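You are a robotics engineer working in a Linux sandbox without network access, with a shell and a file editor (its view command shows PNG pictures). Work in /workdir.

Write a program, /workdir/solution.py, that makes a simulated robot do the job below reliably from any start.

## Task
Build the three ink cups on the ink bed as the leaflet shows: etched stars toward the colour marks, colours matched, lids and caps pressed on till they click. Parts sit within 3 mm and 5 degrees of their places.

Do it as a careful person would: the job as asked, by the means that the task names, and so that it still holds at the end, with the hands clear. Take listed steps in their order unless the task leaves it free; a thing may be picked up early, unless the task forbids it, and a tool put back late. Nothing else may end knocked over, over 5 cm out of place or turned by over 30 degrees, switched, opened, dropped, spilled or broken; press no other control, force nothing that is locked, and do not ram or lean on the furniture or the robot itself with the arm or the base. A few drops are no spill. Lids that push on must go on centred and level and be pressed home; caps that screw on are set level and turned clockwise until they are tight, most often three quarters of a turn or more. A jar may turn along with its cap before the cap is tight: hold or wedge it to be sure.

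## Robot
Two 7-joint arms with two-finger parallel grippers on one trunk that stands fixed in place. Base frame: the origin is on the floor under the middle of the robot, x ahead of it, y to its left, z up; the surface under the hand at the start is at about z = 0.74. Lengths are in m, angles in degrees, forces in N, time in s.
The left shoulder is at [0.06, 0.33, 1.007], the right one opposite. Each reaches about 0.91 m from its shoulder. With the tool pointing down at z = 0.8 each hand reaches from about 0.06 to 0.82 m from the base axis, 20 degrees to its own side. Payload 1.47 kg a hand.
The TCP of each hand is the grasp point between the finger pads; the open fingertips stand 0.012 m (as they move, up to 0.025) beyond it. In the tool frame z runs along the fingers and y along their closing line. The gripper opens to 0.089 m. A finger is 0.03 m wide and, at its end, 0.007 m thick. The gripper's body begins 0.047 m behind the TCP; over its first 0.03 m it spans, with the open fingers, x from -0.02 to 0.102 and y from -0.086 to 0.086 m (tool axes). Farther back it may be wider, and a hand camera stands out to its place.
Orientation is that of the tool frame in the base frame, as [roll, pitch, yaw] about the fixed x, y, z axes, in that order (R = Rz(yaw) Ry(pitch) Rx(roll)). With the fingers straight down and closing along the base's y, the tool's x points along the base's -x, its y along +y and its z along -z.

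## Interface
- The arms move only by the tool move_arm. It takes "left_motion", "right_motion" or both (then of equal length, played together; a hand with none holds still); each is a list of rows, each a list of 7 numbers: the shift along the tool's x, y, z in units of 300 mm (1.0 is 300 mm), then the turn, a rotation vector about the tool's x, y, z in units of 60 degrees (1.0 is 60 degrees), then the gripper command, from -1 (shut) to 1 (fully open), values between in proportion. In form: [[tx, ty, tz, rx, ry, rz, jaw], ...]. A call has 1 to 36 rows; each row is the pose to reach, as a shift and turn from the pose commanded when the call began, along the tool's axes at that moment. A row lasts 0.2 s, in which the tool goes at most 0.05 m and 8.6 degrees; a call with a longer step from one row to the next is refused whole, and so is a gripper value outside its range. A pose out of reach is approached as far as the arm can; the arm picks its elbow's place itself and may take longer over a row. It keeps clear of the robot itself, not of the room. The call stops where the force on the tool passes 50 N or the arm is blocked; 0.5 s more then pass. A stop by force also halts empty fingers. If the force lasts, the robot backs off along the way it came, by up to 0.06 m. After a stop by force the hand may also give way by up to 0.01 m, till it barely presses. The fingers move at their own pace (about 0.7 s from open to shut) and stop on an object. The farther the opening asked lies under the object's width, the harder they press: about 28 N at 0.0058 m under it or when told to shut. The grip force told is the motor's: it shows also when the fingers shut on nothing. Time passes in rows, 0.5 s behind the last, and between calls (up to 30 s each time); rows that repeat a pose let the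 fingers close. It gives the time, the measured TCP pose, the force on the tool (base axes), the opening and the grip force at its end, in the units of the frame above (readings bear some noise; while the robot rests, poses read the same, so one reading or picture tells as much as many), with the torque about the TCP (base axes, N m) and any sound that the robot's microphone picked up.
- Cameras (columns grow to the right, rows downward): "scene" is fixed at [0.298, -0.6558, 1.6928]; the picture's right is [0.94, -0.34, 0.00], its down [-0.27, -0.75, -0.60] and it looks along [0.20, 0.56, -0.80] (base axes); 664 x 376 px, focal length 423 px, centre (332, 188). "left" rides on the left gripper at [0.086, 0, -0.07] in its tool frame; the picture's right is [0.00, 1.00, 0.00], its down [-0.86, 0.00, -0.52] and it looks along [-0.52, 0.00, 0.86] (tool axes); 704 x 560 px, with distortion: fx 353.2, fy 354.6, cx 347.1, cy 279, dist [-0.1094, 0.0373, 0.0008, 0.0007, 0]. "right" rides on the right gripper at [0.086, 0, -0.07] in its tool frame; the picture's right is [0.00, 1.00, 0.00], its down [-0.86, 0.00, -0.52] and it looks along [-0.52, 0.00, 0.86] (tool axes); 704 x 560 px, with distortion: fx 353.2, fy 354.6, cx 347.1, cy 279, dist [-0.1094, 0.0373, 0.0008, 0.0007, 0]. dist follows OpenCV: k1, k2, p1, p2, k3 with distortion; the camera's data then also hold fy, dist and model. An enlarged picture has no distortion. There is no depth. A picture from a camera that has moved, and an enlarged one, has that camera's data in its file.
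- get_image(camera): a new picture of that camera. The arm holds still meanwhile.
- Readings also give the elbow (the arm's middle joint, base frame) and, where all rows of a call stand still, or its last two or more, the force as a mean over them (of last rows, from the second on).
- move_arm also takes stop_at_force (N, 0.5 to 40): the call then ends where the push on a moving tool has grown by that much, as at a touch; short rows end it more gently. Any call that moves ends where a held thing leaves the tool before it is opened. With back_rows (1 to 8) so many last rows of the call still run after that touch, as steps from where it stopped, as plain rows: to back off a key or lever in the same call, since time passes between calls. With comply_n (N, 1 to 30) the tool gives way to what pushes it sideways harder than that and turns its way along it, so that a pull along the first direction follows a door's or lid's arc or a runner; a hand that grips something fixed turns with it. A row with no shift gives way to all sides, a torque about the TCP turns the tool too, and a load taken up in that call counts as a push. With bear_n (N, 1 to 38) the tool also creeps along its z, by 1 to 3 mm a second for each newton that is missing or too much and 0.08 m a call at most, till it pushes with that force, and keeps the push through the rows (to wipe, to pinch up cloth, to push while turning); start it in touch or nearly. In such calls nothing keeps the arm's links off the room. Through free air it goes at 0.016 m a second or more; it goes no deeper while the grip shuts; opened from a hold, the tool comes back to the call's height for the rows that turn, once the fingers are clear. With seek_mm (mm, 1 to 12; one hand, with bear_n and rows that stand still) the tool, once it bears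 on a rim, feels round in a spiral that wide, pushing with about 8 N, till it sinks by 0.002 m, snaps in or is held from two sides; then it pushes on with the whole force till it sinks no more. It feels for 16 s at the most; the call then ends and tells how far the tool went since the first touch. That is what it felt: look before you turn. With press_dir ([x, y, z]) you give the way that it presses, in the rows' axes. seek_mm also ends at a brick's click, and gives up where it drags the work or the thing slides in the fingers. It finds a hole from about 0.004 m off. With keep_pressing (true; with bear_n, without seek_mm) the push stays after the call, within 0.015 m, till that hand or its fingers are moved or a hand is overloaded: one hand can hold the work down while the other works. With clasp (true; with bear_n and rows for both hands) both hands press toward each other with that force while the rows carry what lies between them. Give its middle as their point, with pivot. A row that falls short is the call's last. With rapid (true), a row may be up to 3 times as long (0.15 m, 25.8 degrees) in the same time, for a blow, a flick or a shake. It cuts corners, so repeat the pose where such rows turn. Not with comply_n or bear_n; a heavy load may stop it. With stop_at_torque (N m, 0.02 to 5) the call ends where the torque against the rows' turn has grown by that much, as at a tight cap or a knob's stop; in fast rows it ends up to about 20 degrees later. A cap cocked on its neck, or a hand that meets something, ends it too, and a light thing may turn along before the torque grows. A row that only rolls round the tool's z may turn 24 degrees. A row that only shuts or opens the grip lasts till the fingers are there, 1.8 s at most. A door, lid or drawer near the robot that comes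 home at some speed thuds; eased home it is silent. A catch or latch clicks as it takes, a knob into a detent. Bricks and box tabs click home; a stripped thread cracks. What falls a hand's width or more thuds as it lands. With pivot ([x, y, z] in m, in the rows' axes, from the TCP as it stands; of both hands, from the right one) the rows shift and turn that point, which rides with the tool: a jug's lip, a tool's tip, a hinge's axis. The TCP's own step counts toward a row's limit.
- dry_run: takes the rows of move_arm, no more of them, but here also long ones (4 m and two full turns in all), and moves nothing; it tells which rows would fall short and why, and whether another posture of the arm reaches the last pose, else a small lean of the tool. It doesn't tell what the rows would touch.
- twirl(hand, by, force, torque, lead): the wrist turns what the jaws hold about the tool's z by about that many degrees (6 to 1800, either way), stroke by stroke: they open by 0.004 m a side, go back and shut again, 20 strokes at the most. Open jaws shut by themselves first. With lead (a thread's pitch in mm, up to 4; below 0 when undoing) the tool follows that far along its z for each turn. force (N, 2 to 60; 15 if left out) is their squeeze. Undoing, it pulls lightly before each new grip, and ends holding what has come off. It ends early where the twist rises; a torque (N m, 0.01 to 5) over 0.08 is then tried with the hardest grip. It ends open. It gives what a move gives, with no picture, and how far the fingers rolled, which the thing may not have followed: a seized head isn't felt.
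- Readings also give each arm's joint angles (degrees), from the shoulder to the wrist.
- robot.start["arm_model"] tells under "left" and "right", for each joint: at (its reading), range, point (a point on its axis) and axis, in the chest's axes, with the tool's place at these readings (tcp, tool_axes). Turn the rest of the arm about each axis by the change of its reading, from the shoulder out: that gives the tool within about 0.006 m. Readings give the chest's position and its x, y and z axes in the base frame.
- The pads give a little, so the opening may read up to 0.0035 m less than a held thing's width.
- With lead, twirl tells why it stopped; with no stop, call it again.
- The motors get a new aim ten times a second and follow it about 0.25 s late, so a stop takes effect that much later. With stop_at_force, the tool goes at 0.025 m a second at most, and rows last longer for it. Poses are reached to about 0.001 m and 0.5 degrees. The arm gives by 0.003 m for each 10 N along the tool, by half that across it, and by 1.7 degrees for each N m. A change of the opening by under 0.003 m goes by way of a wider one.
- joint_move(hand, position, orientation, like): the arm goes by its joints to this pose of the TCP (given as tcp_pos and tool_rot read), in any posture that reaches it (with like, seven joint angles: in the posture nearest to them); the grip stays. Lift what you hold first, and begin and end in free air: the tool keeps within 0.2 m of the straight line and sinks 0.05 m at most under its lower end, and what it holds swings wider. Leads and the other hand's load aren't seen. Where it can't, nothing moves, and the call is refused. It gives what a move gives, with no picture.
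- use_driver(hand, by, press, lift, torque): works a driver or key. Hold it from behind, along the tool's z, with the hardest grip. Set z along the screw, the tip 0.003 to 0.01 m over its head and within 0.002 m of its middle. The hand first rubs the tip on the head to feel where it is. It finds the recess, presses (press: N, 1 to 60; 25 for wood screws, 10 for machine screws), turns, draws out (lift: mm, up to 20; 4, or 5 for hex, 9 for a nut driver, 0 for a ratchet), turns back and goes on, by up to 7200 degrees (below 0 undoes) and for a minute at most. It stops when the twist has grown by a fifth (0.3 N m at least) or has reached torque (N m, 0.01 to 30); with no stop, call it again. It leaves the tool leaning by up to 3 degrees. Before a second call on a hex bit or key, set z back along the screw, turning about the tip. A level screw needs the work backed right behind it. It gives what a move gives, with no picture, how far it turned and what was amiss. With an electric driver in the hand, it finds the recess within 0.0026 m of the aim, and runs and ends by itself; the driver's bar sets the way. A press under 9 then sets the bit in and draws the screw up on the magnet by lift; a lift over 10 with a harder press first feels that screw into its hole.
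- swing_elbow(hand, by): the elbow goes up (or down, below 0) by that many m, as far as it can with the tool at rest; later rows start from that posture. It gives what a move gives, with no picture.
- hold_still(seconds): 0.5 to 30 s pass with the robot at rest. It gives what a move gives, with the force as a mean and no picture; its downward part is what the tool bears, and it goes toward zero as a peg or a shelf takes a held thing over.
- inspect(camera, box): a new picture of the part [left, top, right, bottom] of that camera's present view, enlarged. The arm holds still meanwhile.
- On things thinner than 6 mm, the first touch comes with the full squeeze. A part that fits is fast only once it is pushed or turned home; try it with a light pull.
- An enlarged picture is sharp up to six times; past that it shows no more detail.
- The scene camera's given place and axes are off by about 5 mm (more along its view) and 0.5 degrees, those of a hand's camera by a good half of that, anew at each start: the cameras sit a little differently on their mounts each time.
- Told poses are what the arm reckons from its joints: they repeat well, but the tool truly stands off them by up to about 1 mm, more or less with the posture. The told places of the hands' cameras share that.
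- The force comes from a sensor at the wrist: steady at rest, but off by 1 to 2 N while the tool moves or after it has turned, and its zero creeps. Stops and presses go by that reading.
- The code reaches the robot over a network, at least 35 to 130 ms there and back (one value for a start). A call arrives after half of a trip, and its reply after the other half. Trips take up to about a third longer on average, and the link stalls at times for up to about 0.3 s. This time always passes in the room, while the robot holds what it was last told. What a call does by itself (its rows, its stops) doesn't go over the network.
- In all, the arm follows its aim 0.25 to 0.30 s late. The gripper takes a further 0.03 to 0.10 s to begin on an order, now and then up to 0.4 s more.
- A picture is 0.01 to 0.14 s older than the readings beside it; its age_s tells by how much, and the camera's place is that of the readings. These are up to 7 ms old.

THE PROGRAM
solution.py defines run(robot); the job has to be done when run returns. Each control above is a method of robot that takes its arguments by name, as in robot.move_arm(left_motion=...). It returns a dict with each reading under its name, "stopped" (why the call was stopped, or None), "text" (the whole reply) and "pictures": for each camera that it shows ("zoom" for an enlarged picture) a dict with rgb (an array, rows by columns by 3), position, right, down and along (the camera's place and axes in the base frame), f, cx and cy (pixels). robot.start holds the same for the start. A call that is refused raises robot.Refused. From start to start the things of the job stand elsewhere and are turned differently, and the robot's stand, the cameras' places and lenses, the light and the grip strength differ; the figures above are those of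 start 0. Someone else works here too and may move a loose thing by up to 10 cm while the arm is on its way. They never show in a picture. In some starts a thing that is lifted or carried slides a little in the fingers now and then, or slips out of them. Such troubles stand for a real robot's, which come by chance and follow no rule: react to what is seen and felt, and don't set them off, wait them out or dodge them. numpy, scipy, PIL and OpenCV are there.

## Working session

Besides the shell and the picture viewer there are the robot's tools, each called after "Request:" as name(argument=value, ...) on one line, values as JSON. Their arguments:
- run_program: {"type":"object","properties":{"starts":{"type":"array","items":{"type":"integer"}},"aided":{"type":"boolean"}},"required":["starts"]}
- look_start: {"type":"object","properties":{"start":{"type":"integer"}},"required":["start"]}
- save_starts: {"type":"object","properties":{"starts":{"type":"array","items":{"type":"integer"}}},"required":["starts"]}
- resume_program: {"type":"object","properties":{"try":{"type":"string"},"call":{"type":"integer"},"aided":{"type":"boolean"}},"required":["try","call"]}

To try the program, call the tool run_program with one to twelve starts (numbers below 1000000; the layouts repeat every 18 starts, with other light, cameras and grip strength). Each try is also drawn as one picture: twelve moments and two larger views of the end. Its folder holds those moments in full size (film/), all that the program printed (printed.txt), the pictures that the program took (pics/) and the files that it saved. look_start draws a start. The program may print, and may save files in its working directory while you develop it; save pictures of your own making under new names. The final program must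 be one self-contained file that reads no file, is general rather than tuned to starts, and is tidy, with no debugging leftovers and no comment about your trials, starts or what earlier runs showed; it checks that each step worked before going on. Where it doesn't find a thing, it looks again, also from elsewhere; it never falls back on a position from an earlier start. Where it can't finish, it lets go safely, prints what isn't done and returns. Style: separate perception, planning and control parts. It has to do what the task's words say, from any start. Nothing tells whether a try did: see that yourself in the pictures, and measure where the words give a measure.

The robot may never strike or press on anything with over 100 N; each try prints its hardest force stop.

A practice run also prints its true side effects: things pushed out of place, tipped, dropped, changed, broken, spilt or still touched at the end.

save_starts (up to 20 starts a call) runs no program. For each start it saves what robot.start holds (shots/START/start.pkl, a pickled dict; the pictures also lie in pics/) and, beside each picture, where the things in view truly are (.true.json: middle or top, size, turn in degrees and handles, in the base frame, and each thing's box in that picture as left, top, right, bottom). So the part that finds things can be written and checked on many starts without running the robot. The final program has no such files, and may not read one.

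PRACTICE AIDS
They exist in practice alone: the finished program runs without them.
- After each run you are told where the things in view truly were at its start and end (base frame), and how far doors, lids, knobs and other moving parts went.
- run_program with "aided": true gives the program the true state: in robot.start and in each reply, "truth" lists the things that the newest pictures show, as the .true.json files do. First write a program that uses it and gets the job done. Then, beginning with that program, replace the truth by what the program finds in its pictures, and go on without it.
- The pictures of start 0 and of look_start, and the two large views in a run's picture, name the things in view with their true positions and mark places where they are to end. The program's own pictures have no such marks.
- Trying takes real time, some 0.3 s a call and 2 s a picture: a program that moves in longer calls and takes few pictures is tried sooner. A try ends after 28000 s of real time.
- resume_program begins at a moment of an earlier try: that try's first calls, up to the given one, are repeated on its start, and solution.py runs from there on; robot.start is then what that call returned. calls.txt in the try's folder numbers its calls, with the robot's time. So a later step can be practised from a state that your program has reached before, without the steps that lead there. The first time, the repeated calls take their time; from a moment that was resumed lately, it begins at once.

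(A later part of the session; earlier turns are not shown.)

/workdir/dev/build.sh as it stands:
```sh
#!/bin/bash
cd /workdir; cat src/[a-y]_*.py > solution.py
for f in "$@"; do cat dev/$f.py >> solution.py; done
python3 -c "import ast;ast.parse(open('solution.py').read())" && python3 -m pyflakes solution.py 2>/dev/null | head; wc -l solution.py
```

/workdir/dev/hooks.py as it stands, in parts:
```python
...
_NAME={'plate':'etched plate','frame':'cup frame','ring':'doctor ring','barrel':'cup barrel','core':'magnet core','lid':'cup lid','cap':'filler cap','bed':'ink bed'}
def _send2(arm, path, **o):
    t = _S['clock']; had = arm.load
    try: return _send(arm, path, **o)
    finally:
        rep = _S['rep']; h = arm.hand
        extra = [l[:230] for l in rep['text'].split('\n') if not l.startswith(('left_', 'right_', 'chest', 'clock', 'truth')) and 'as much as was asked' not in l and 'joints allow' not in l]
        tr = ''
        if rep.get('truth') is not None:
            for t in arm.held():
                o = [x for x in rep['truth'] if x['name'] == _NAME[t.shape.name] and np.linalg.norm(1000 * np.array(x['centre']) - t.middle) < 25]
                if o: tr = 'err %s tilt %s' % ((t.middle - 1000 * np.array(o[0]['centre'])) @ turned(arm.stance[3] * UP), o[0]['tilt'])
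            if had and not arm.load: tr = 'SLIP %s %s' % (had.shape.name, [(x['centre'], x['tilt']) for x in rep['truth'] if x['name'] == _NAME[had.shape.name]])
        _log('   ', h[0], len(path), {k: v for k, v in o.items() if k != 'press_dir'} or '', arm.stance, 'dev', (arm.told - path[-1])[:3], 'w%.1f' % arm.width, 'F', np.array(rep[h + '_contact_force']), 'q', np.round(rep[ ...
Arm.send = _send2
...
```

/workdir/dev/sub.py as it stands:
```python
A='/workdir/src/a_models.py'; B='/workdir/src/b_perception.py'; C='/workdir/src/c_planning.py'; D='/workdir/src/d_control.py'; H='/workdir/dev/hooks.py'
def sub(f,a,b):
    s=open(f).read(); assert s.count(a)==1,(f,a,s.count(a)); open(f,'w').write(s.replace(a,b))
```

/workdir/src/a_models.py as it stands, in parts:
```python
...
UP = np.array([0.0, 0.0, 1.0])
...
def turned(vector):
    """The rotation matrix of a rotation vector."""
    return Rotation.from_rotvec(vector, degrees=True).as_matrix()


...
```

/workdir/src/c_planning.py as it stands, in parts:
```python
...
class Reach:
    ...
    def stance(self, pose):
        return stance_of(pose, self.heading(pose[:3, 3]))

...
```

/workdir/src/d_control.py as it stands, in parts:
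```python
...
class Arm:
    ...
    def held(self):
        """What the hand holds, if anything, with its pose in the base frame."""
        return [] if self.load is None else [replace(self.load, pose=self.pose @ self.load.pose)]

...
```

```bash
cd /workdir; cat src/c_planning.py
```

```text
# ============================================================================
# Planning
# ============================================================================

@dataclass(eq=False)
class Step:
    """One step of the leaflet: a part goes on a base, at a place given in the base's frame."""
    shape: Shape
    station: int                # None for the frame, which spans all three
    base: Shape
    place: tuple
    catch: float                # how much too high the part stands when it has missed its seat
    lead: float                 # from how high above its seat it can touch something

    @property
    def base_key(self):
        return self.base, self.station if self.base.is_round else None

    def is_done_by(self, part, seat, leeway):
        """Whether a part sits in the seat; the leeway widens what counts as level and down."""
        offset = twist_of(inverse(seat) @ part.pose)
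        if self.shape in CLICKING:
            return part.clicked and np.abs(offset[:3]).max() < 3 * leeway
        square = self.shape.is_round or abs(offset[5]) < 3
        return square and gap(part.pose, seat) < 3 and offset[2] < 1.4 * leeway and slant_of(part.pose) < 1.8 * leeway

    def __str__(self):
        where = '' if self.station is None else f' of the {("left", "middle", "right")[self.station]} cup'
        return f'the {self.shape.name}{where}'


def leaflet_steps():
    """The leaflet's steps in their order; those of one stage may come in any order."""
    def stage(shape, base, catch, lead, place):
        return [Step(shape, k, base, place(y), catch, lead) for k, y in enumerate(STATIONS)]
    return [stage(PLATE, BED, 4.3, 5, lambda y: (0, y, 0)),
            [Step(FRAME, None, BED, (22.7, 0, 11), 14, 16)],
            stage(RING, FRAME, 3, 4, lambda y: (-2.7, y, -1)),
            stage(BARREL, RING, 7, 8, lambda y: (0, 0, 6)),
            stage(CORE, BARREL, 6.5, 42, lambda y: (0, 0, 2)),
            stage(LID, BARREL, 6, 20, lambda y: (0, 0, 37)),
            stage(CAP, LID, 6.5, 7, lambda y: (0, 0, 24))]


@dataclass(eq=False)
class Grip:
    entry: np.ndarray           # the tool in the thing's frame as the fingers shut
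    hold: np.ndarray            # and once the thing has lined up with the pads
    width: float
    height: float               # of the fingertips over the thing's foot
    cost: float

    @property
    def opening(self):
        return self.width + 12


def pinch(place, width, azimuth, lean, roll=0.0):
    """The tool pose whose pads take an upright line from this point upward."""
    sine = np.sin(np.radians(lean))
    rise = min(2.5, FINGER_HALF_WIDTH * abs(sine))
    forward = rise / sine - np.sign(sine) * FINGER_HALF_WIDTH if sine else 0.0
    axes = attitude(azimuth, lean, roll)
    return pose_of(place + rise * UP - axes @ (forward, 0, fingertip(width)), axes)


def rib_grips():
    """Grips on the frame's rib; one that comes in rolled tips the frame over to the pads."""
    grips = []
    for azimuth, lean, roll, y in product((-90, 90), (0, 10, 20, 30, 40), range(-36, 37, 6), range(-60, 61, 30)):
        hold = pinch(np.array([RIB_X, y, 5.0]), RIB_WIDTH, azimuth, lean)
        entry = nudge(np.r_[0, 0, 0, roll, 0, 0], upright(RIB_X, y, 15, azimuth)) @ hold
        lowest = carried(entry, np.vstack(finger_pieces(RIB_WIDTH + 12)[:2]))[:, 2].min()
        lift = pose_of(entry[:3, :3] @ (0, 0, (5.0 - lowest) / entry[2, 2]))
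        deeper = pose_of((0, 0, (5.0 - lowest) / entry[2, 2]))
        grips.append(Grip(lift @ entry, hold @ deeper, RIB_WIDTH, 5.0, (lean / 25) ** 2 + (roll / 15) ** 2 + (y / 35) ** 2))
    return grips


@lru_cache(maxsize=None)
def grips_of(shape):
    if shape is FRAME:
        return rib_grips()
    width = GRIP_WIDTHS[shape]
    heights = {PLATE: [2.5], RING: [2.5, 5], BARREL: [22], CORE: [39.5, 42.5], LID: [3], CAP: [2.5]}[shape]
    ways = [(0, 0)] if shape.is_round else product((0, 180), (0, -12, 12))
    grips = []
    for (azimuth, x), z, lean in product(ways, heights, (-15, 0, 10, 20, 28, 35, 42, 50, 57)):
        pose = pinch(np.array([x, 0, z]), width, azimuth, lean)
        grips.append(Grip(pose, pose, width, z, (lean / 20) ** 2 + (x / 10) ** 2 + (z - heights[0]) / 10 + (lean < 0)))
    return grips


class Reach:
    """Which tool poses one arm can take."""
    TO_WRIST, WRIST_OFFSET = 247.0, 76.0
    SHORTEST, EASY, LONGEST = 215.0, 615.0, 640.0      # from the shoulder to the wrist's joint
    TWIST = 170.0                                      # of the azimuth against the arm's heading

    def __init__(self, shoulder):
        self.shoulder = shoulder
        self.parking = np.array([shoulder[0] + 290, shoulder[1] * 1.3, 1000, 0, 10, 0])

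    def wrist(self, poses):
        along = poses[..., :3, 2]
        behind = poses[..., :3, 3] - self.TO_WRIST * along
        aside = self.shoulder - behind
        aside = aside - along * (aside * along).sum(-1, keepdims=True)
        return behind + self.WRIST_OFFSET * aside / np.linalg.norm(aside, axis=-1, keepdims=True)

    def stretch(self, poses):
        return np.linalg.norm(self.wrist(poses) - self.shoulder, axis=-1)

    def heading(self, places):
        way = places[..., :3] - self.shoulder
        return np.degrees(np.arctan2(way[..., 1], way[..., 0]))

    def cost(self, poses):
        """How awkward it is to work at these poses and just above them; infinite out of reach."""
        stretch = np.maximum(self.stretch(poses), self.stretch(pose_of(40 * UP) @ poses))
        azimuth = np.degrees(np.arctan2(poses[..., 0, 1], -poses[..., 1, 1]))
        twist = np.abs(wrapped(azimuth - self.heading(poses[..., 3])))
        cost = (np.maximum(stretch - self.EASY, 0) / 18) ** 2 + (np.maximum(300 - stretch, 0) / 70) ** 2
        possible = (stretch > self.SHORTEST) & (stretch < self.LONGEST) & (twist < self.TWIST)
        return np.where(possible, cost + (twist / 170) ** 2, np.inf)

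    def stance(self, pose):
        return stance_of(pose, self.heading(pose[:3, 3]))

    def drawn_in(self, stance):
        """The stance, moved level toward the shoulder as far as it must be."""
        for _ in range(8):
            pose = tool_pose(stance)
            way = (self.shoulder - self.wrist(pose)) * [1, 1, 0]
            excess = self.stretch(pose) - self.LONGEST
            if excess < 0.1:
                break
            stance = shifted(stance, way * excess / np.linalg.norm(way))
        return stance


def lattice(corners, spacing):
    """Balls, as rows of a middle and a radius, that stand for a convex piece."""
    share = np.linspace(0, 1, int(np.ptp(corners, axis=0).max() / spacing) + 2)[:, None, None, None]
    points = (corners[:, None] * share + corners * (1 - share)).reshape(-1, 3)
    points = points[np.unique(np.rint(points / spacing), axis=0, return_index=True)[1]]
    points = np.vstack([points, corners])
    return np.c_[points, np.full(len(points), max(0.0, spacing - 6) / 3)]


@lru_cache(maxsize=None)
def hand_balls(opening):
    fingers = [lattice(piece, spacing) for piece, spacing in zip(finger_pieces(opening), (4, 4, 6, 6, 9, 9, 10, 10))]
    return np.vstack(fingers + [lattice(block.corners(), 15) for block in HAND_BODY])


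def arm_balls(reach, pose, opening, load=None):
    """Balls that stand for the hand, for the forearm and for what the hand holds at this pose."""
    balls = hand_balls(round(opening))
    if load is not None:
        points = carried(load.pose, np.vstack([load.shape.corners, load.shape.edges[:, :3]]))
        balls = np.vstack([balls, np.c_[points, np.zeros(len(points))]])
    wrist = reach.wrist(pose)
    forearm = wrist + np.linspace(0, 0.4, 6)[:, None] * (reach.shoulder - wrist)
    return np.vstack([np.c_[carried(pose, balls[:, :3]), balls[:, 3]], np.c_[forearm, np.full(6, 60.0)]])


def clearances(balls, things, table):
    """The balls' distances from the table and from each thing that is near them."""
    lowest = balls[:, 2] - balls[:, 3]
    gaps = [lowest.min() - table.z]
    for thing in things:
        near = balls[lowest < thing.pose[2, 3] + thing.shape.height + thing.shape.radius * (1 - thing.pose[2, 2]) + 30]
        near = near[np.linalg.norm(near[:, :3] - thing.pose[:3, 3], axis=1) - near[:, 3]
                    < np.hypot(thing.shape.radius, thing.shape.height) + 30]
        if len(near):
            gaps.append((thing.distance(near[:, :3]) - near[:, 3]).min())
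    return np.array(gaps)


SPINS = np.array([upright(0, 0, 0, yaw) for yaw in range(0, 360, 10)])


class Site:
    """The ways in which the hands can take a thing from a pose, or set it down there."""

    def __init__(self, planner, thing, pose, taking=False, fitting=False, coming=(), grips=None):
        self.planner, self.thing, self.pose, self.coming = planner, thing, pose, list(coming)
        self.grips = grips or grips_of(thing.shape)
        tools = np.array([grip.entry if taking else grip.hold for grip in self.grips])
        self.poses = pose @ (SPINS if thing.shape.is_round else SPINS[:1]) @ tools[:, None]
        lean = np.degrees(np.arccos(np.clip(-self.poses[..., 2, 2], -1, 1)))
        self.costs = {hand: reach.cost(self.poses) + fitting * (lean / 18) ** 2
                      for hand, reach in planner.reaches.items()}
        self.bounds = {hand: costs.min(1) for hand, costs in self.costs.items()}
        self.grip_costs = np.array([grip.cost for grip in self.grips])
        self.stands = {}

    def stand(self, hand, index):
        """The cost and the tool pose of the best way with this hand and grip."""
        if (hand, index) not in self.stands:
            best, costs = (np.inf, None), self.costs[hand][index]
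            others = self.planner.obstacles(hand, self.thing) + self.coming
            for spin in np.argsort(costs):
                if costs[spin] >= best[0]:
                    break
                pose = self.poses[index, spin]
                cost = costs[spin] + self.planner.crowding(hand, pose, self.grips[index], others)
                best = (cost, pose) if cost < best[0] else best
            self.stands[hand, index] = best
        return self.stands[hand, index]

    def least_cost(self):
        least = np.inf
        for bound, hand, index in ranked({hand: self.grip_costs + self.bounds[hand] for hand in self.bounds}):
            if bound < least:
                least = min(least, self.grip_costs[index] + self.stand(hand, index)[0])
        return least


def ranked(bounds):
    return sorted((bound, hand, index) for hand in bounds for index, bound in enumerate(bounds[hand]) if bound < np.inf)


@dataclass(eq=False)
class Carry:
    """One hand takes a thing at one tool pose and sets it down at another."""
    cost: float
    thing: Thing
    hand: str
    grip: Grip
    pick: np.ndarray
    put: np.ndarray
    rest: np.ndarray = None     # the thing's pose on the table, where that is only a stop on the way


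class Planner:
    """Chooses hands, grips, stops on the table and routes."""
    STOP_COST = 4.0
    BERTH = 18.0

    def __init__(self, reaches, world):
        self.reaches, self.world = reaches, world
        self.failed = []        # hands and tool poses at which something went wrong

    def obstacles(self, hand, *without):
        parked = [Thing(PARKED_HAND, upright(*reach.parking[:3]))
                  for other, reach in self.reaches.items() if other != hand]
        return [thing for thing in self.world.things if thing not in without] + parked

    def crowding(self, hand, pose, grip, others):
        """The cost of how close the opened hand comes to things; infinite if it would touch one."""
        gaps = clearances(arm_balls(self.reaches[hand], pose, grip.opening), others, self.world.table)
        repeats = sum(other == hand and np.abs(twist_of(inverse(pose) @ old)).max() < 15 for other, old in self.failed)
        return (np.maximum(9 - gaps[1:], 0) ** 2).sum() / 25 + 2.0 * repeats if gaps.min() > 1.0 else np.inf

    @staticmethod
    def bounds(source, target):
        """For each hand and grip, a cost that a carry between two sites cannot undercut."""
        own = source.grip_costs + gap(source.pose, target.pose) / 600
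        return {hand: own + source.bounds[hand] + target.bounds[hand] for hand in source.bounds}

    def carry(self, source, target, limit=np.inf):
        """The cheapest carry between two sites, if one costs less than the limit."""
        best = None
        for cost, hand, index in ranked(self.bounds(source, target)):
            for site in source, target:
                cost += site.stand(hand, index)[0] - site.bounds[hand][index] if cost < limit else 0
            if cost < limit:
                limit, best = cost, Carry(cost, source.thing, hand, source.grips[index],
                                          source.stand(hand, index)[1], target.stand(hand, index)[1])
        return best

    def free_spots(self, thing):
        """Poses on the table at which a thing would lie well apart from all others."""
        shape, table = thing.shape, self.world.table
        places = grid(520, 40) + (560, self.world.bed.pose[1, 3], table.z)
        places = places[(table.margin(places) > 110) & (places[:, 0] > 370) & (places[:, 0] < 770)]
        outline = np.vstack([shape.outline[::3, :3], shape.skin[::3]]) * [1, 1, 0]
        spots = []
        for yaw in [0] if shape.is_round else range(0, 360, 30):
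            points = places[:, None] + outline @ turned(yaw * UP).T
            room = np.min([other.plan_distance(points).min(1) for other in self.world.things if other is not thing], 0)
            spots += [upright(*place, yaw) for place in places[(room > 25) & (table.margin(points).min(1) > 90)]]
        return spots

    def carry_by_stop(self, source, target, limit=np.inf, coming=()):
        """The first of two carries by way of a stop on the table, if they cost less than the limit."""
        stops, best = [], None
        for spot in self.free_spots(source.thing):
            down, up = Site(self, source.thing, spot), Site(self, source.thing, spot, taking=True, coming=coming)
            legs = [min(map(np.min, self.bounds(*leg).values())) for leg in ((source, down), (up, target))]
            stops.append((sum(legs) + self.STOP_COST, down, up))
        for rank, (bound, down, up) in enumerate(sorted(stops, key=lambda stop: stop[0])[:60]):
            if bound >= limit or best and rank > 12:
                break
            first = self.carry(source, down, limit - self.STOP_COST)
            second = first and self.carry(up, target, limit - self.STOP_COST - first.cost)
            if second:
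                limit = first.cost + second.cost + self.STOP_COST
                best, first.rest, first.cost = first, down.pose, limit
        return best

    def plan(self, things, seat):
        """The first carry on the cheapest way by which one of the things gets to a seat."""
        sites = [(Site(self, thing, thing.pose, taking=True), Site(self, thing, seat, fitting=True)) for thing in things]
        best = None
        for source, target in sites:
            best = self.carry(source, target, best.cost if best else np.inf) or best
        for least, source, target in sorted(((source.least_cost(), source, target) for source, target in sites),
                                            key=lambda option: option[0]):
            if least + target.least_cost() + self.STOP_COST + 0.5 < (best.cost if best else np.inf):
                best = self.carry_by_stop(source, target, best.cost if best else np.inf) or best
        return best

    def rescue(self, thing, seat, coming):
        """A carry that takes a thing from where the coming parts would shut it in; None if they will not."""
        if self.world.bed.plan_distance(thing.pose[:3, 3]) > 160:
            return None
        now, later = (Site(self, thing, thing.pose, taking=True, coming=things) for things in ((), coming))
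        if later.least_cost() <= now.least_cost() + self.STOP_COST:
            return None
        return self.carry_by_stop(now, Site(self, thing, seat, fitting=True), coming=coming)

    def way_out(self, hand, thing, grip, place):
        """A carry by which a hand sets what it holds down on the table, as near to a place as may be."""
        sites = [Site(self, thing, spot, grips=[grip]) for spot in self.free_spots(thing)]
        for site in sorted(sites, key=lambda site: site.bounds[hand][0] + gap(site.pose, place) / 150)[:60]:
            cost, pose = site.stand(hand, 0)
            if pose is not None:
                return Carry(cost, thing, hand, grip, None, pose, site.pose)
        return None

    def can_stand(self, hand, stance, opening, thing):
        pose, reach = tool_pose(stance), self.reaches[hand]
        gaps = clearances(arm_balls(reach, pose, opening), self.obstacles(hand, thing), self.world.table)
        return gaps.min() > -0.8 and reach.stretch(pose) < reach.LONGEST + 4

    def is_clear(self, hand, stance, opening, load=None):
        balls = arm_balls(self.reaches[hand], tool_pose(stance), opening, load)
        return clearances(balls, self.obstacles(hand), self.world.table).min() > self.BERTH

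    def lookout(self, hand, stance, opening, load=None):
        """A stance over a working one, from which the hand's camera sees the work past what it holds."""
        azimuth, lean = np.radians(stance[3:5])
        back = 0 if load is None else -60 * np.tan(max(lean, 0)) * np.array([np.cos(azimuth), np.sin(azimuth), 0])
        options = [self.reaches[hand].drawn_in(shifted(stance, back + rise * UP)) for rise in range(85, 200, 15)]
        return next((option for option in options if self.is_clear(hand, option, opening, load)), options[-1])

    def route(self, hand, start, goal, opening, load=None):
        """Stances that lead up from the start, across over everything and down to the goal."""
        reach = self.reaches[hand]
        for extra, inward in product(range(0, 241, 20), (0, 120, 240)):
            ends = [np.r_[stance[:2], max(start[2], goal[2]) + extra, stance[3:]] for stance in (start, goal)]
            if inward:
                middle = np.mean(ends, 0)
                way = (reach.shoulder - middle[:3]) * [1, 1, 0]
                hub = middle[:3] + way / np.linalg.norm(way) * min(inward, np.linalg.norm(way) - 380)
                ends[1:1] = [np.r_[hub, start[3:]], np.r_[hub, goal[3:]]]
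            across = [reach.drawn_in(stance) for stance in between(ends, 40, 8)]
            if all(self.is_clear(hand, stance, opening, load) for stance in across):
                up, down = between([start, ends[0]], 30, 8)[1:-1], between([ends[-1], goal], 30, 8)[1:]
                return [reach.drawn_in(stance) for stance in up + across + down]
        return None


def between(stances, length, angle):
    """The stances, with others between them so that no step is longer than this."""
    path = [stances[0]]
    for start, end in zip(stances, stances[1:]):
        change = end - start
        count = int(np.ceil(max(np.linalg.norm(change[:3]) / length, np.abs(change[3:]).sum() / angle)))
        path += [start + change * (k + 1) / count for k in range(count)]
    return path


def stance_to_hold(load, pose, like):
    """The stance at which a held thing has a pose; a round one may be turned so as to keep the azimuth."""
    stance = stance_of(pose @ inverse(load.pose), like[3])
    if load.shape.is_round:
        stance = stance_of(pose @ upright(0, 0, 0, like[3] - stance[3]) @ inverse(load.pose), like[3])
    return stance


def approach_to(pick, thing, grip):
    """The stance just over a thing from which the open fingers come down along its sides."""
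    across = (thing.pose @ grip.hold)[:3, 1]
    return shifted(pick, (thing.shape.height - grip.height + 12) * (UP - across * across[2]))


def viewpoint(point, azimuth, lean, distance):
    """The stance at which a point lies in the middle of the hand's picture."""
    return np.r_[point - attitude(azimuth, lean) @ (CAMERA_PLACE + distance * CAMERA_ALONG), azimuth, lean, 0]
```

```bash
cd /workdir; cat src/d_control.py
```

```text
# ============================================================================
# Control
# ============================================================================

class Trouble(Exception):
    """Something went wrong that another try may mend."""


class Stuck(Exception):
    """The job cannot be finished."""


class Arm:
    """One arm with its hand and camera. It takes true stances and speaks to the robot in told ones."""

    def __init__(self, robot, hand):
        start = robot.start
        self.robot, self.hand = robot, hand
        shoulder = start['chest position'] + np.dot(start['arm_model'][hand]['point'][0], start['chest axes'])
        self.reach = Reach(1000 * shoulder)
        wrist_turn = start[f'{hand}_joint angles'][6] * (1 if hand == 'left' else -1)
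        self.aim = np.r_[0, 0, 0, self.reach.heading(1000 * np.array(start[f'{hand}_tcp_pos'])) + wrist_turn, 0, 0]
        self.note(start)
        self.aim = self.told            # the told stance that the robot was last sent to
        self.drift = np.zeros(6)        # the error of the told stance in the present posture
        self.opening = FULL_OPENING     # what the fingers were last told
        self.load = None                # what they hold, with its pose in the tool's frame
        self.left_behind = None         # what they held last, with its pose where it left them
        self.eye = Eye(inverse(tool_pose(self.told)) @ camera_pose(start['pictures'][hand]))

    def note(self, reply):
        axes = Rotation.from_euler('xyz', reply[f'{self.hand}_tool_rot'], degrees=True).as_matrix()
        self.told = stance_of(pose_of(1000 * np.array(reply[f'{self.hand}_tcp_pos']), axes), self.aim[3])
        self.width = 1000 * reply[f'{self.hand}_grip_width']

    def error(self, stance):
        return shifted(self.drift, self.eye.offset + attitude(*stance[3:]) @ self.eye.shift)

    @property
    def stance(self):
        return self.told + self.error(self.told)

    @property
    def pose(self):
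        return tool_pose(self.stance)

    def held(self):
        """What the hand holds, if anything, with its pose in the base frame."""
        return [] if self.load is None else [replace(self.load, pose=self.pose @ self.load.pose)]

    def send(self, path, **options):
        """One call through told stances; tells whether it was stopped."""
        start, before = inverse(tool_pose(self.aim)), self.held()
        jaw = float(np.clip(2 * self.opening / FULL_OPENING - 1, -1, 1))
        rows = [[*(twist_of(start @ tool_pose(stance)) / np.repeat((300, 60), 3)).tolist(), jaw] for stance in path]
        reply = self.robot.move_arm(**{f'{self.hand}_motion': rows}, **options)
        self.aim = path[-1]
        self.note(reply)
        if reply['stopped'] or 'bear_n' in options:
            self.aim = self.told
        if self.load is not None:
            self.load.clicked |= any(sound in str(reply.get('heard')) for sound in ('snap', 'click'))
            if self.width < 0.6 * GRIP_WIDTHS[self.load.shape] or 'left the tool' in reply['text']:
                self.left_behind = min(self.held() + before, key=lambda thing: thing.pose[2, 3])
                self.left_behind.clicked, self.load = self.load.clicked, None
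                raise Trouble('the part slipped out of the fingers')
        return bool(reply['stopped'])

    def move(self, stances):
        """Goes through the stances in free air and comes to rest."""
        goals = [stance - self.error(stance) for stance in stances]
        for _ in range(3):
            path = between([self.aim] + goals, 48, 8.4)[1:] + goals[-1:]
            for first in range(0, len(path), 36):
                if self.send(path[first:first + 36]):
                    raise Trouble('the hand was stopped on its way')
            miss, goals = self.told - self.aim, goals[-1:]
            if np.abs(miss).max() < 3:
                self.aim = self.aim + miss * np.repeat((0.5, 0.3), 3)
                return
            self.aim = self.told
            if np.abs(miss).max() > 25:
                break
        raise Trouble('the hand fell short of its goal')

    def feel(self, stance, force=4.0):
        """Goes slowly to a stance, or till it touches something."""
        start, goal = self.aim, stance - self.error(stance)
        if self.send(between([start, goal], 3, 2)[1:], stop_at_force=force):
            way = (goal - start)[:3]
            self.aim = start + (goal - start) * ((self.told - start)[:3] @ way) / (way @ way)

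    def bear(self, force, seek=None):
        """Presses down; with seek it feels round, so many mm wide, for a place to sink into."""
        options = {'seek_mm': seek} if seek else {}
        self.send([self.aim] * (3 if seek else 8), bear_n=force,
                  press_dir=(-UP @ attitude(*self.aim[3:])).tolist(), **options)

    def grip(self, opening):
        self.opening = opening
        self.send([self.aim])

    def release(self, opening):
        self.left_behind, self.load = self.held()[0], None
        self.grip(opening)

    def picture(self):
        return self.robot.get_image(camera=self.hand)['pictures'][self.hand]

    def look(self):
        sight = Sight(self.picture(), self.eye, self.width)
        self.told = stance_of(sight.told_tool, self.aim[3])
        sight.correction = self.pose @ inverse(sight.tool)
        return sight


class Builder:
    """Does the job step by step and checks each step."""
    ROUND = ((420, 420), (420, 130), (600, 130), (780, 130), (780, 420), (600, 420))
    TRIES = 12

    def __init__(self, robot):
        self.arms = {hand: Arm(robot, hand) for hand in ('left', 'right')}
        self.stages = leaflet_steps()
        self.world = self.planner = None
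        self.working = None     # the arm that is not parked

    # Moving about

    def travel(self, arm, stance, opening=None):
        """Takes an arm to a stance by a clear route, with the other one parked."""
        if self.working not in (None, arm):
            self.park()
        self.working = arm
        widest = arm.width if arm.load else max(arm.width, opening or 0)
        if opening is not None and arm.load is None and not self.planner.is_clear(arm.hand, arm.stance, widest):
            self.travel(arm, self.planner.lookout(arm.hand, arm.stance, arm.width))
        route = self.planner.route(arm.hand, arm.stance, stance, widest, arm.load)
        if route is None:
            raise Trouble('there is no clear route')
        arm.opening = arm.opening if opening is None else opening
        arm.move(route)

    def park(self):
        if self.working is not None:
            self.travel(self.working, self.working.reach.parking)
        self.working = None

    def look(self, arm):
        """A picture by a hand's camera; near the bed it also tells where the hand truly is."""
        if gap(arm.pose, self.world.bed.pose) > 300:
            arm.drift = np.zeros(6)
        sight = arm.look()
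        self.world.anchor(sight, arm.held())
        arm.drift = arm.drift + stance_of(sight.tool, arm.stance[3]) - arm.stance
        return sight

    def view(self, place, distance, turn, lean):
        """A picture of a place, taken by the hand that is better placed for it."""
        arm = min(self.arms.values(),
                  key=lambda arm: np.linalg.norm(arm.reach.shoulder - place) - 120 * (arm is self.working))
        stance = arm.reach.drawn_in(viewpoint(place, arm.reach.heading(place) + turn, lean, distance))
        while not self.planner.is_clear(arm.hand, stance, FULL_OPENING) and stance[2] < place[2] + 350:
            stance = arm.reach.drawn_in(shifted(stance, 20 * UP))
        self.travel(arm, stance, FULL_OPENING)
        return self.look(arm)

    # Finding things

    @staticmethod
    def tour(arm, stances):
        """Pictures from high stances, for as long as nothing is known of the table."""
        pictures = []
        for stance in stances:
            arm.move([arm.reach.drawn_in(stance) for stance in between([arm.stance, stance], 48, 8.4)])
            pictures.append(arm.picture())
        arm.move([arm.reach.drawn_in(stance) for stance in between([arm.stance, arm.reach.parking], 48, 8.4)])
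        return pictures

    def survey(self):
        """Looks the table over, calibrates the cameras on the bed and takes stock."""
        def overhead(x, y):
            return viewpoint(np.array([x, y, TABLE_HEIGHT]), 0, 31, 320)

        for arm in self.arms.values():
            self.tour(arm, [])
        sights = []
        for arm, side in zip(self.arms.values(), (1, -1)):
            pictures = self.tour(arm, [overhead(x, side * y) for x, y in self.ROUND])
            arm.eye.adjust(pictures)
            sights += [Sight(picture, arm.eye, FULL_OPENING) for picture in pictures]
        bed = find_bed(sights)
        if bed is None:
            for arm in self.arms.values():
                stances = [viewpoint(np.array([x, 0, TABLE_HEIGHT]), 0, 25, 400) for x in (500, 700)]
                sights += [Sight(picture, arm.eye, FULL_OPENING) for picture in self.tour(arm, stances)]
            bed = find_bed(sights)
        if bed is None:
            raise Stuck('the ink bed was not found')
        angled = []
        for arm, side in zip(self.arms.values(), (1, -1)):
            end, wing = carried(bed.pose, (0, side * 50, 0)), bed.pose[1, 3] + side * 450
            stances = [overhead(x, wing) for x in (450, 720) if side * wing > 500]
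            stances += [viewpoint(end, side * azimuth, lean, 240) for azimuth, lean in ((60, 8), (-20, 8), (-100, 15))]
            views = [Sight(picture, arm.eye, FULL_OPENING) for picture in self.tour(arm, stances)]
            sights, angled = sights + views[:-3], angled + views[-3:]
        calibrate(bed, sights + angled)
        self.world = World(bed, sights)
        self.planner = Planner({hand: arm.reach for hand, arm in self.arms.items()}, self.world)
        if self.world.wanting() or set(self.world.marks) != set(HUES):
            self.search_everywhere()

    def search_everywhere(self):
        """Looks the whole table over again, from other places than at first."""
        middle, z = self.world.bed.pose[1, 3], self.world.table.z
        sights = []
        for side in (1, -1):
            for x, y in ((450, 500), (650, 500), (850, 400), (850, 130), (650, 170), (450, 170)):
                sights.append(self.view(np.array([x, middle + side * y, z]), 340, 0, 25))
        self.world.review(sights)
        self.world.restock(sights)
        self.world.marks = [new or old for new, old in zip(mark_colours(self.world.bed, sights), self.world.marks)]

    def search_near(self, thing):
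        """Searches round the place where a thing was lost."""
        sights = []
        for turn in (0, 80, -80):
            if thing.lost:
                sights.append(self.view(thing.middle, 250, turn, 10))
                self.world.review(sights)
                self.world.restock(sights)
        if thing.lost:
            self.world.search_levels(thing, sights)

    def parts_for(self, step):
        """The loose parts that would do for a step; one that lies on the work comes first."""
        colour = self.world.marks[step.station] if step.shape in COLOURED else None
        for thing in self.world.loose(step.shape, colour):
            self.search_near(thing)
        if all(thing.lost for thing in self.world.loose(step.shape, colour)):
            self.search_everywhere()
        parts = [thing for thing in self.world.loose(step.shape, colour) if not thing.lost]
        if not parts:
            raise Stuck(f'no part was found for {step}')
        return [part for part in parts if self.world.is_off_table(part)] or parts

    # Handling parts

    def take(self, carry):
        """Picks a thing up; gives the arm that holds it."""
        arm, thing, grip = self.arms[carry.hand], carry.thing, carry.grip
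        pick = arm.reach.stance(carry.pick)
        self.travel(arm, self.planner.lookout(arm.hand, pick, grip.opening), grip.opening)
        sight, planned = self.look(arm), thing.pose
        self.world.review([sight])
        seen = self.world.sighting(thing, [sight])
        if seen is None or seen.score < CLEAR:
            thing.lost = True
            raise Trouble(f'the {thing} is not where it was')
        thing.pose, thing.lost = seen.pose, False
        pick = stance_of(thing.pose @ inverse(planned) @ carry.pick, pick[3])
        if gap(thing.pose, planned) > 6 or not self.planner.can_stand(arm.hand, pick, grip.opening, thing):
            raise Trouble(f'things have moved round the {thing}')
        self.travel(arm, approach_to(pick, thing, grip))
        arm.feel(pick, force=5.0)
        if arm.stance[2] - pick[2] > 2.5:
            self.planner.failed.append((arm.hand, carry.pick))
            raise Trouble(f'the fingers met something over the {thing}')
        arm.grip(0.0)
        if abs(arm.width - grip.width) > (12 if thing.shape is FRAME else 4):
            self.planner.failed.append((arm.hand, carry.pick))
            arm.grip(grip.opening)
            raise Trouble(f'the fingers did not shut on the {thing}')
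        slid = (inverse(arm.pose) @ tool_pose(pick))[:3, 3] * [1, 0, 1]
        arm.load = replace(thing, pose=pose_of(slid) @ inverse(grip.hold), clicked=False)
        self.world.things.remove(thing)
        return arm

    def look_with_load(self, arm, put):
        """Carries the load over the place where it is to go and measures how it is held; gives the picture."""
        self.travel(arm, self.planner.lookout(arm.hand, put, arm.width, arm.load))
        sight = self.look(arm)
        for span, swing in ((6, 9), (max(16, arm.load.shape.radius / 2), 45)):
            held, = arm.held()
            if fit_held(held, sight, span, swing):
                arm.load.pose = inverse(arm.pose) @ held.pose
                break
        return sight

    def note_left_behind(self, arm, thing, lost):
        left = arm.left_behind
        thing.pose = upright(*left.pose[:3, 3], yaw_of(left.pose))
        thing.lost, thing.clicked = lost, left.clicked
        self.world.things.append(thing)

    def set_down(self, arm, carry):
        """Sets the load down on the table."""
        put = arm.reach.stance(carry.put)
        self.look_with_load(arm, put)
        put = stance_to_hold(arm.load, carry.rest, put)
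        self.travel(arm, shifted(put, 14 * UP))
        arm.feel(shifted(put, -4 * UP))
        arm.release(carry.grip.opening)
        self.note_left_behind(arm, carry.thing, lost=arm.stance[2] - put[2] > 3)
        carry.thing.pose[2, 3] = self.world.table.z

    def insert(self, arm, step, put):
        """Lowers the load into its seat and presses it home; tells whether it got there."""
        def height():
            return arm.stance[2] - put[2]

        def is_home():
            if step.shape in CLICKING:
                return arm.load.clicked
            return height() < 1.2 or touch - height() > 0.8 * step.catch

        self.travel(arm, shifted(put, (step.lead + 7) * UP))
        arm.feel(shifted(put, -3 * UP))
        touch = height()
        if touch > step.catch + 3:
            return False
        for force, seek in ((5, None), (7, 4), (7, 3)):
            if not is_home():
                arm.bear(force, seek)
        if step.shape not in CLICKING:
            return height() < min(0.5 * step.catch + 0.6, 3)
        for force in (12, 18, 25)[:3 if step.shape is LID else 2]:
            if not is_home() and height() < step.catch - 1.5:
                arm.bear(force)
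        if is_home() and height() > 1.5:
            arm.bear(5)
        return is_home()

    def fit(self, arm, step, carry):
        """Fits the load into its seat, lets go and looks at how it sits there."""
        thing, base, put = carry.thing, self.world.seated[step.base_key], arm.reach.stance(carry.put)
        for _ in range(4):
            sight = self.look_with_load(arm, put)
            seen = None if base.shape is BED else self.world.sighting(base, [sight], 3.0, 0.5, arm.held())
            if seen is not None and seen.score > CLEAR:
                base.pose = upright(*seen.pose[:2, 3], base.pose[2, 3], yaw_of(seen.pose))
            put = stance_to_hold(arm.load, self.world.seat_of(step), put)
            if not self.planner.can_stand(arm.hand, put, carry.grip.opening, thing):
                raise Trouble(f'the {thing} sits badly in the fingers')
            if self.insert(arm, step, put):
                break
        else:
            self.planner.failed.append((arm.hand, carry.put))
            raise Trouble(f'the {thing} did not go home')
        arm.release(carry.grip.opening)
        self.note_left_behind(arm, thing, lost=True)
        thing.pose = self.world.seat_of(step)
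        self.travel(arm, self.planner.lookout(arm.hand, arm.stance, carry.grip.opening))
        sights = [self.look(arm)]
        seen = self.world.sighting(thing, sights, 3.0, 1.0)
        if seen is not None and settle(seen, sights, self.world.others(thing)) and seen.score > CLEAR:
            thing.pose, thing.lost = seen.pose, not step.is_done_by(seen, thing.pose, 1.0)

    def recover(self, carry):
        """After trouble: sets down what a hand still holds, and notes where a dropped thing may be."""
        arm = self.working
        if arm is not None and arm.load is not None:
            hold = inverse(arm.load.pose)
            way = self.planner.way_out(arm.hand, carry.thing, replace(carry.grip, hold=hold), arm.pose)
            if way is None:
                raise Stuck(f'there is no room to set the {carry.thing} down')
            self.set_down(arm, way)
        if carry is not None and carry.thing not in self.world.things:
            self.note_left_behind(arm, carry.thing, lost=True)

    def persist(self, what, plan, finish):
        """Makes the carries that plan() gives, each ended by finish(), till it gives no more."""
        carry, troubled = None, False
        for _ in range(self.TRIES):
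            try:
                if troubled:
                    self.recover(carry)
                carry, troubled = plan(), False
                if carry is None:
                    return
                finish(self.take(carry), carry)
            except Trouble as trouble:
                print(f'{what}: {trouble}')
                troubled = True
        self.recover(carry)
        raise Stuck(f'{what} failed too often')

    def do(self, step):
        fittings = []

        def plan():
            parts, seat = self.parts_for(step), self.world.seat_of(step)
            for part in parts:
                if step.is_done_by(part, seat, max(1.0, 0.7 + 0.3 * len(fittings))):
                    return self.world.add_to_work(part, step)
            carry = self.planner.plan(parts, seat)
            if carry is None:
                raise Stuck(f'no hand can bring {step}')
            return carry

        def finish(arm, carry):
            if carry.rest is not None:
                return self.set_down(arm, carry)
            self.fit(arm, step, carry)
            fittings.append(carry)

        self.persist(step, plan, finish)

    def make_way(self, stages):
        """Moves loose parts out of the nooks that the stages to come would make."""
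        seats = {key: thing.pose for key, thing in self.world.seated.items()}
        coming = []
        for step in (step for stage in stages for step in stage):
            seats[step.shape, step.station] = seats[step.base_key] @ upright(*step.place)
            coming.append(Thing(step.shape, seats[step.shape, step.station]))
        for thing in [thing for thing in self.world.things if (thing.shape, 1) in seats and not thing.built]:
            def plan():
                self.search_near(thing)
                return None if thing.lost else self.planner.rescue(thing, seats[thing.shape, 1], coming)

            if thing.shape is not stages[0][0].shape:
                self.persist(f'moving the {thing} aside', plan, self.set_down)

    def build(self):
        self.survey()
        for index, stage in enumerate(self.stages):
            if index > 0:
                self.make_way(self.stages[index:])
            parts = [thing.pose[1, 3] for thing in self.world.things if thing.shape is stage[0].shape]
            from_left = sum(parts) > len(parts) * self.world.bed.pose[1, 3]
            for step in stage[::-1] if from_left else stage:
                self.do(step)

    def undone(self):
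        seated = self.world.seated if self.world else {}
        return [str(step) for stage in self.stages for step in stage if (step.shape, step.station) not in seated]


def run(robot):
    builder = Builder(robot)
    try:
        builder.build()
    except (Stuck, Trouble, robot.Refused) as reason:
        print(f'Stopped: {reason}.')
    try:
        builder.park()
    except (Trouble, robot.Refused) as reason:
        print(f'A hand was not parked: {reason}.')
    undone = builder.undone()
    print('Not done: ' + ', '.join(undone) + '.' if undone else 'All three ink cups are built.')
```

```bash
cd /workdir/dev; python3 - <<'E'
from sub import *
sub(H,"""            for t in arm.held():
                o = [x for x in rep['truth'] if x['name'] == _NAME[t.shape.name] and np.linalg.norm(1000 * np.array(x['centre']) - t.middle) < 25]
                if o: tr = 'err %s tilt %s' % ((t.middle - 1000 * np.array(o[0]['centre'])) @ turned(arm.stance[3] * UP), o[0]['tilt'])
            if had and not arm.load: tr = 'SLIP %s %s' % (had.shape.name, [(x['centre'], x['tilt']) for x in rep['truth'] if x['name'] == _NAME[had.shape.name]])
""","""          try:
            for tt in arm.held():
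                oo = [x for x in rep['truth'] if x['name'] == _NAME[tt.shape.name] and np.linalg.norm(1000 * np.array(x['centre']) - tt.middle) < 25]
                if oo: tr = 'err %s tilt %s' % ((tt.middle - 1000 * np.array(oo[0]['centre'])) @ turned(arm.stance[3] * UP), oo[0].get('tilt'))
            if had and not arm.load: tr = str([(x['centre'], x.get('tilt')) for x in rep['truth'] if x['name'] == _NAME[had.shape.name]])
          except Exception as ee: tr = 'hookerr %r' % ee
        if had and not arm.load: tr = 'SLIP %s %s' % (had.shape.name, tr)
""")
E
cd ..; dev/build.sh hooks; grep -n SLIP runs/015_start*/log.txt | cut -c1-420; tail -5 runs/015_start0/log.txt | cut -c1-300
```

```text
1838 solution.py
runs/015_start6/log.txt:56:  93.8  104s c48     r 13  [545.   43.8 864.3 -35.7   0.3  -0.1] dev [-105.6  130.8    0.3] w0.0 F [ 2.  -1.5 -1.4] q [-118  -37  148   88   22   61   60] e1213 dt2.4 STOP ['stopped in row 9 (right hand): the held thing left the tool; the commanded pose is now the measured one'] SLIP plate [([0.39, 0.419, 0.745], 0), ([0.58, 0.305, 0.745], 0), ([0.458, 0.147, 0.745], 0)]
runs/015_start6/log.txt:73: 120.6  125s c59     r 14  [498.3  96.7 863.  -52.1   0.4  -0.2] dev [-152.8  183.4   -1.1] w0.0 F [-0.1 -1.5 -0.6] q [-112  -37  149   88   21   61   84] e1213 dt2.0 STOP ['stopped in row 8 (right hand): the held thing left the tool; the commanded pose is now the measured one'] SLIP plate [([0.39, 0.419, 0.745], 0), ([0.58, 0.305, 0.745], 0), ([0.459, 0.148, 0.745], 0)]
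  File "solution.py", line 1808, in _send2
    _log('   ', h[0], len(path), {k: v for k, v in o.items() if k != 'press_dir'} or '', arm.stance, 'dev', (arm.told - path[-1])[:3], 'w%.1f' % arm.width, 'F', np.array(rep[h + '_contact_force']), 'q', np.round(rep[h + '_joint angles']).astype(int), 'e%.0f' % (1000 * rep[h + '_elbow'][2]), 'dt%.1f'
                                                   ^^^^^^^
AttributeError: 'list' object has no attribute 'items'
```

Request:
run_program(starts=[6], aided=true)

```text
start 6: the program ran to its end; ended at 287 s after 137 calls; force stops 0; side effects: none; picture: runs/016_start6/film.png
truly, at the start (base frame, m): etched plate middle [0.39, 0.419, 0.745], turned -6.0 degrees; etched plate middle [0.58, 0.305, 0.745], turned 85.0 degrees; etched plate middle [0.461, 0.15, 0.745], turned -153.0 degrees; cup frame middle [0.771, 0.019, 0.75], turned -91.0 degrees; doctor ring middle [0.428, 0.308, 0.746], turned -175.0 degrees; doctor ring middle [0.678, 0.345, 0.746], turned 94.0 degrees; doctor ring middle [0.745, 0.484, 0.746], turned 51.0 degrees; cup barrel middle [0.839, 0.405, 0.761], turned -161.0 degrees; cup barrel middle [0.714, 0.231, 0.761], turned -127.0 degrees; cup barrel middle [0.753, 0.343, 0.761], turned 17.0 degrees; magnet core middle [0.452, 0.007, 0.767], turned 45.0 degrees; magnet core middle [0.516, -0.186, 0.767], turned 1.0 degrees; magnet core middle [0.736, -0.254, 0.767], turned -170.0 degrees; cup lid middle [0.601, -0.49, 0.755], turned 163.0 degrees; cup lid middle [0.84, -0.288, 0.755], turned -86.0 degrees; cup lid middle [0.642, -0.374, 0.755], turned 74.0 degrees
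truly, at the end (base frame, m): etched plate middle [0.65, 0.0, 0.761], turned -90.0 degrees; etched plate middle [0.65, 0.088, 0.761], turned -90.0 degrees; etched plate middle [0.65, -0.088, 0.761], turned -90.0 degrees; cup frame middle [0.701, 0.025, 0.776], turned -57.0 degrees; doctor ring middle [0.428, 0.308, 0.746], turned -175.0 degrees; doctor ring middle [0.678, 0.345, 0.746], turned 94.0 degrees; doctor ring middle [0.745, 0.484, 0.746], turned 51.0 degrees; cup barrel middle [0.839, 0.405, 0.761], turned -161.0 degrees; cup barrel middle [0.714, 0.231, 0.761], turned -127.0 degrees; cup barrel middle [0.753, 0.343, 0.761], turned 17.0 degrees; magnet core middle [0.452, 0.007, 0.767], turned 45.0 degrees; magnet core middle [0.516, -0.186, 0.767], turned 1.0 degrees; magnet core middle [0.736, -0.254, 0.767], turned -170.0 degrees; cup lid middle [0.601, -0.49, 0.755], turned 163.0 degrees; cup lid middle [0.84, -0.288, 0.755], turned -86.0 degrees; cup lid middle [0.642, -0.374, 0.755], turned 74.0 degrees
[183 c89] the frame: the part slipped out of the fingers
[199 c97] the frame: the part slipped out of the fingers
[216 c105] the frame: the part slipped out of the fingers
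[282 c136] Stopped: no part was found for the frame.
[287 c137] Not done: the frame, the ring of the left cup, the ring of the middle cup, the ring of the right cup, the barrel of the left cup, the barrel of the middle cup, the barrel of the right cup, the core of the left cup, the core of the middle cup, the core of the right cup, the lid of the left cup, the lid of the middle cup, the lid of the right cup, the cap of the left cup, the cap of the middle cup, the cap of the right cup.
```

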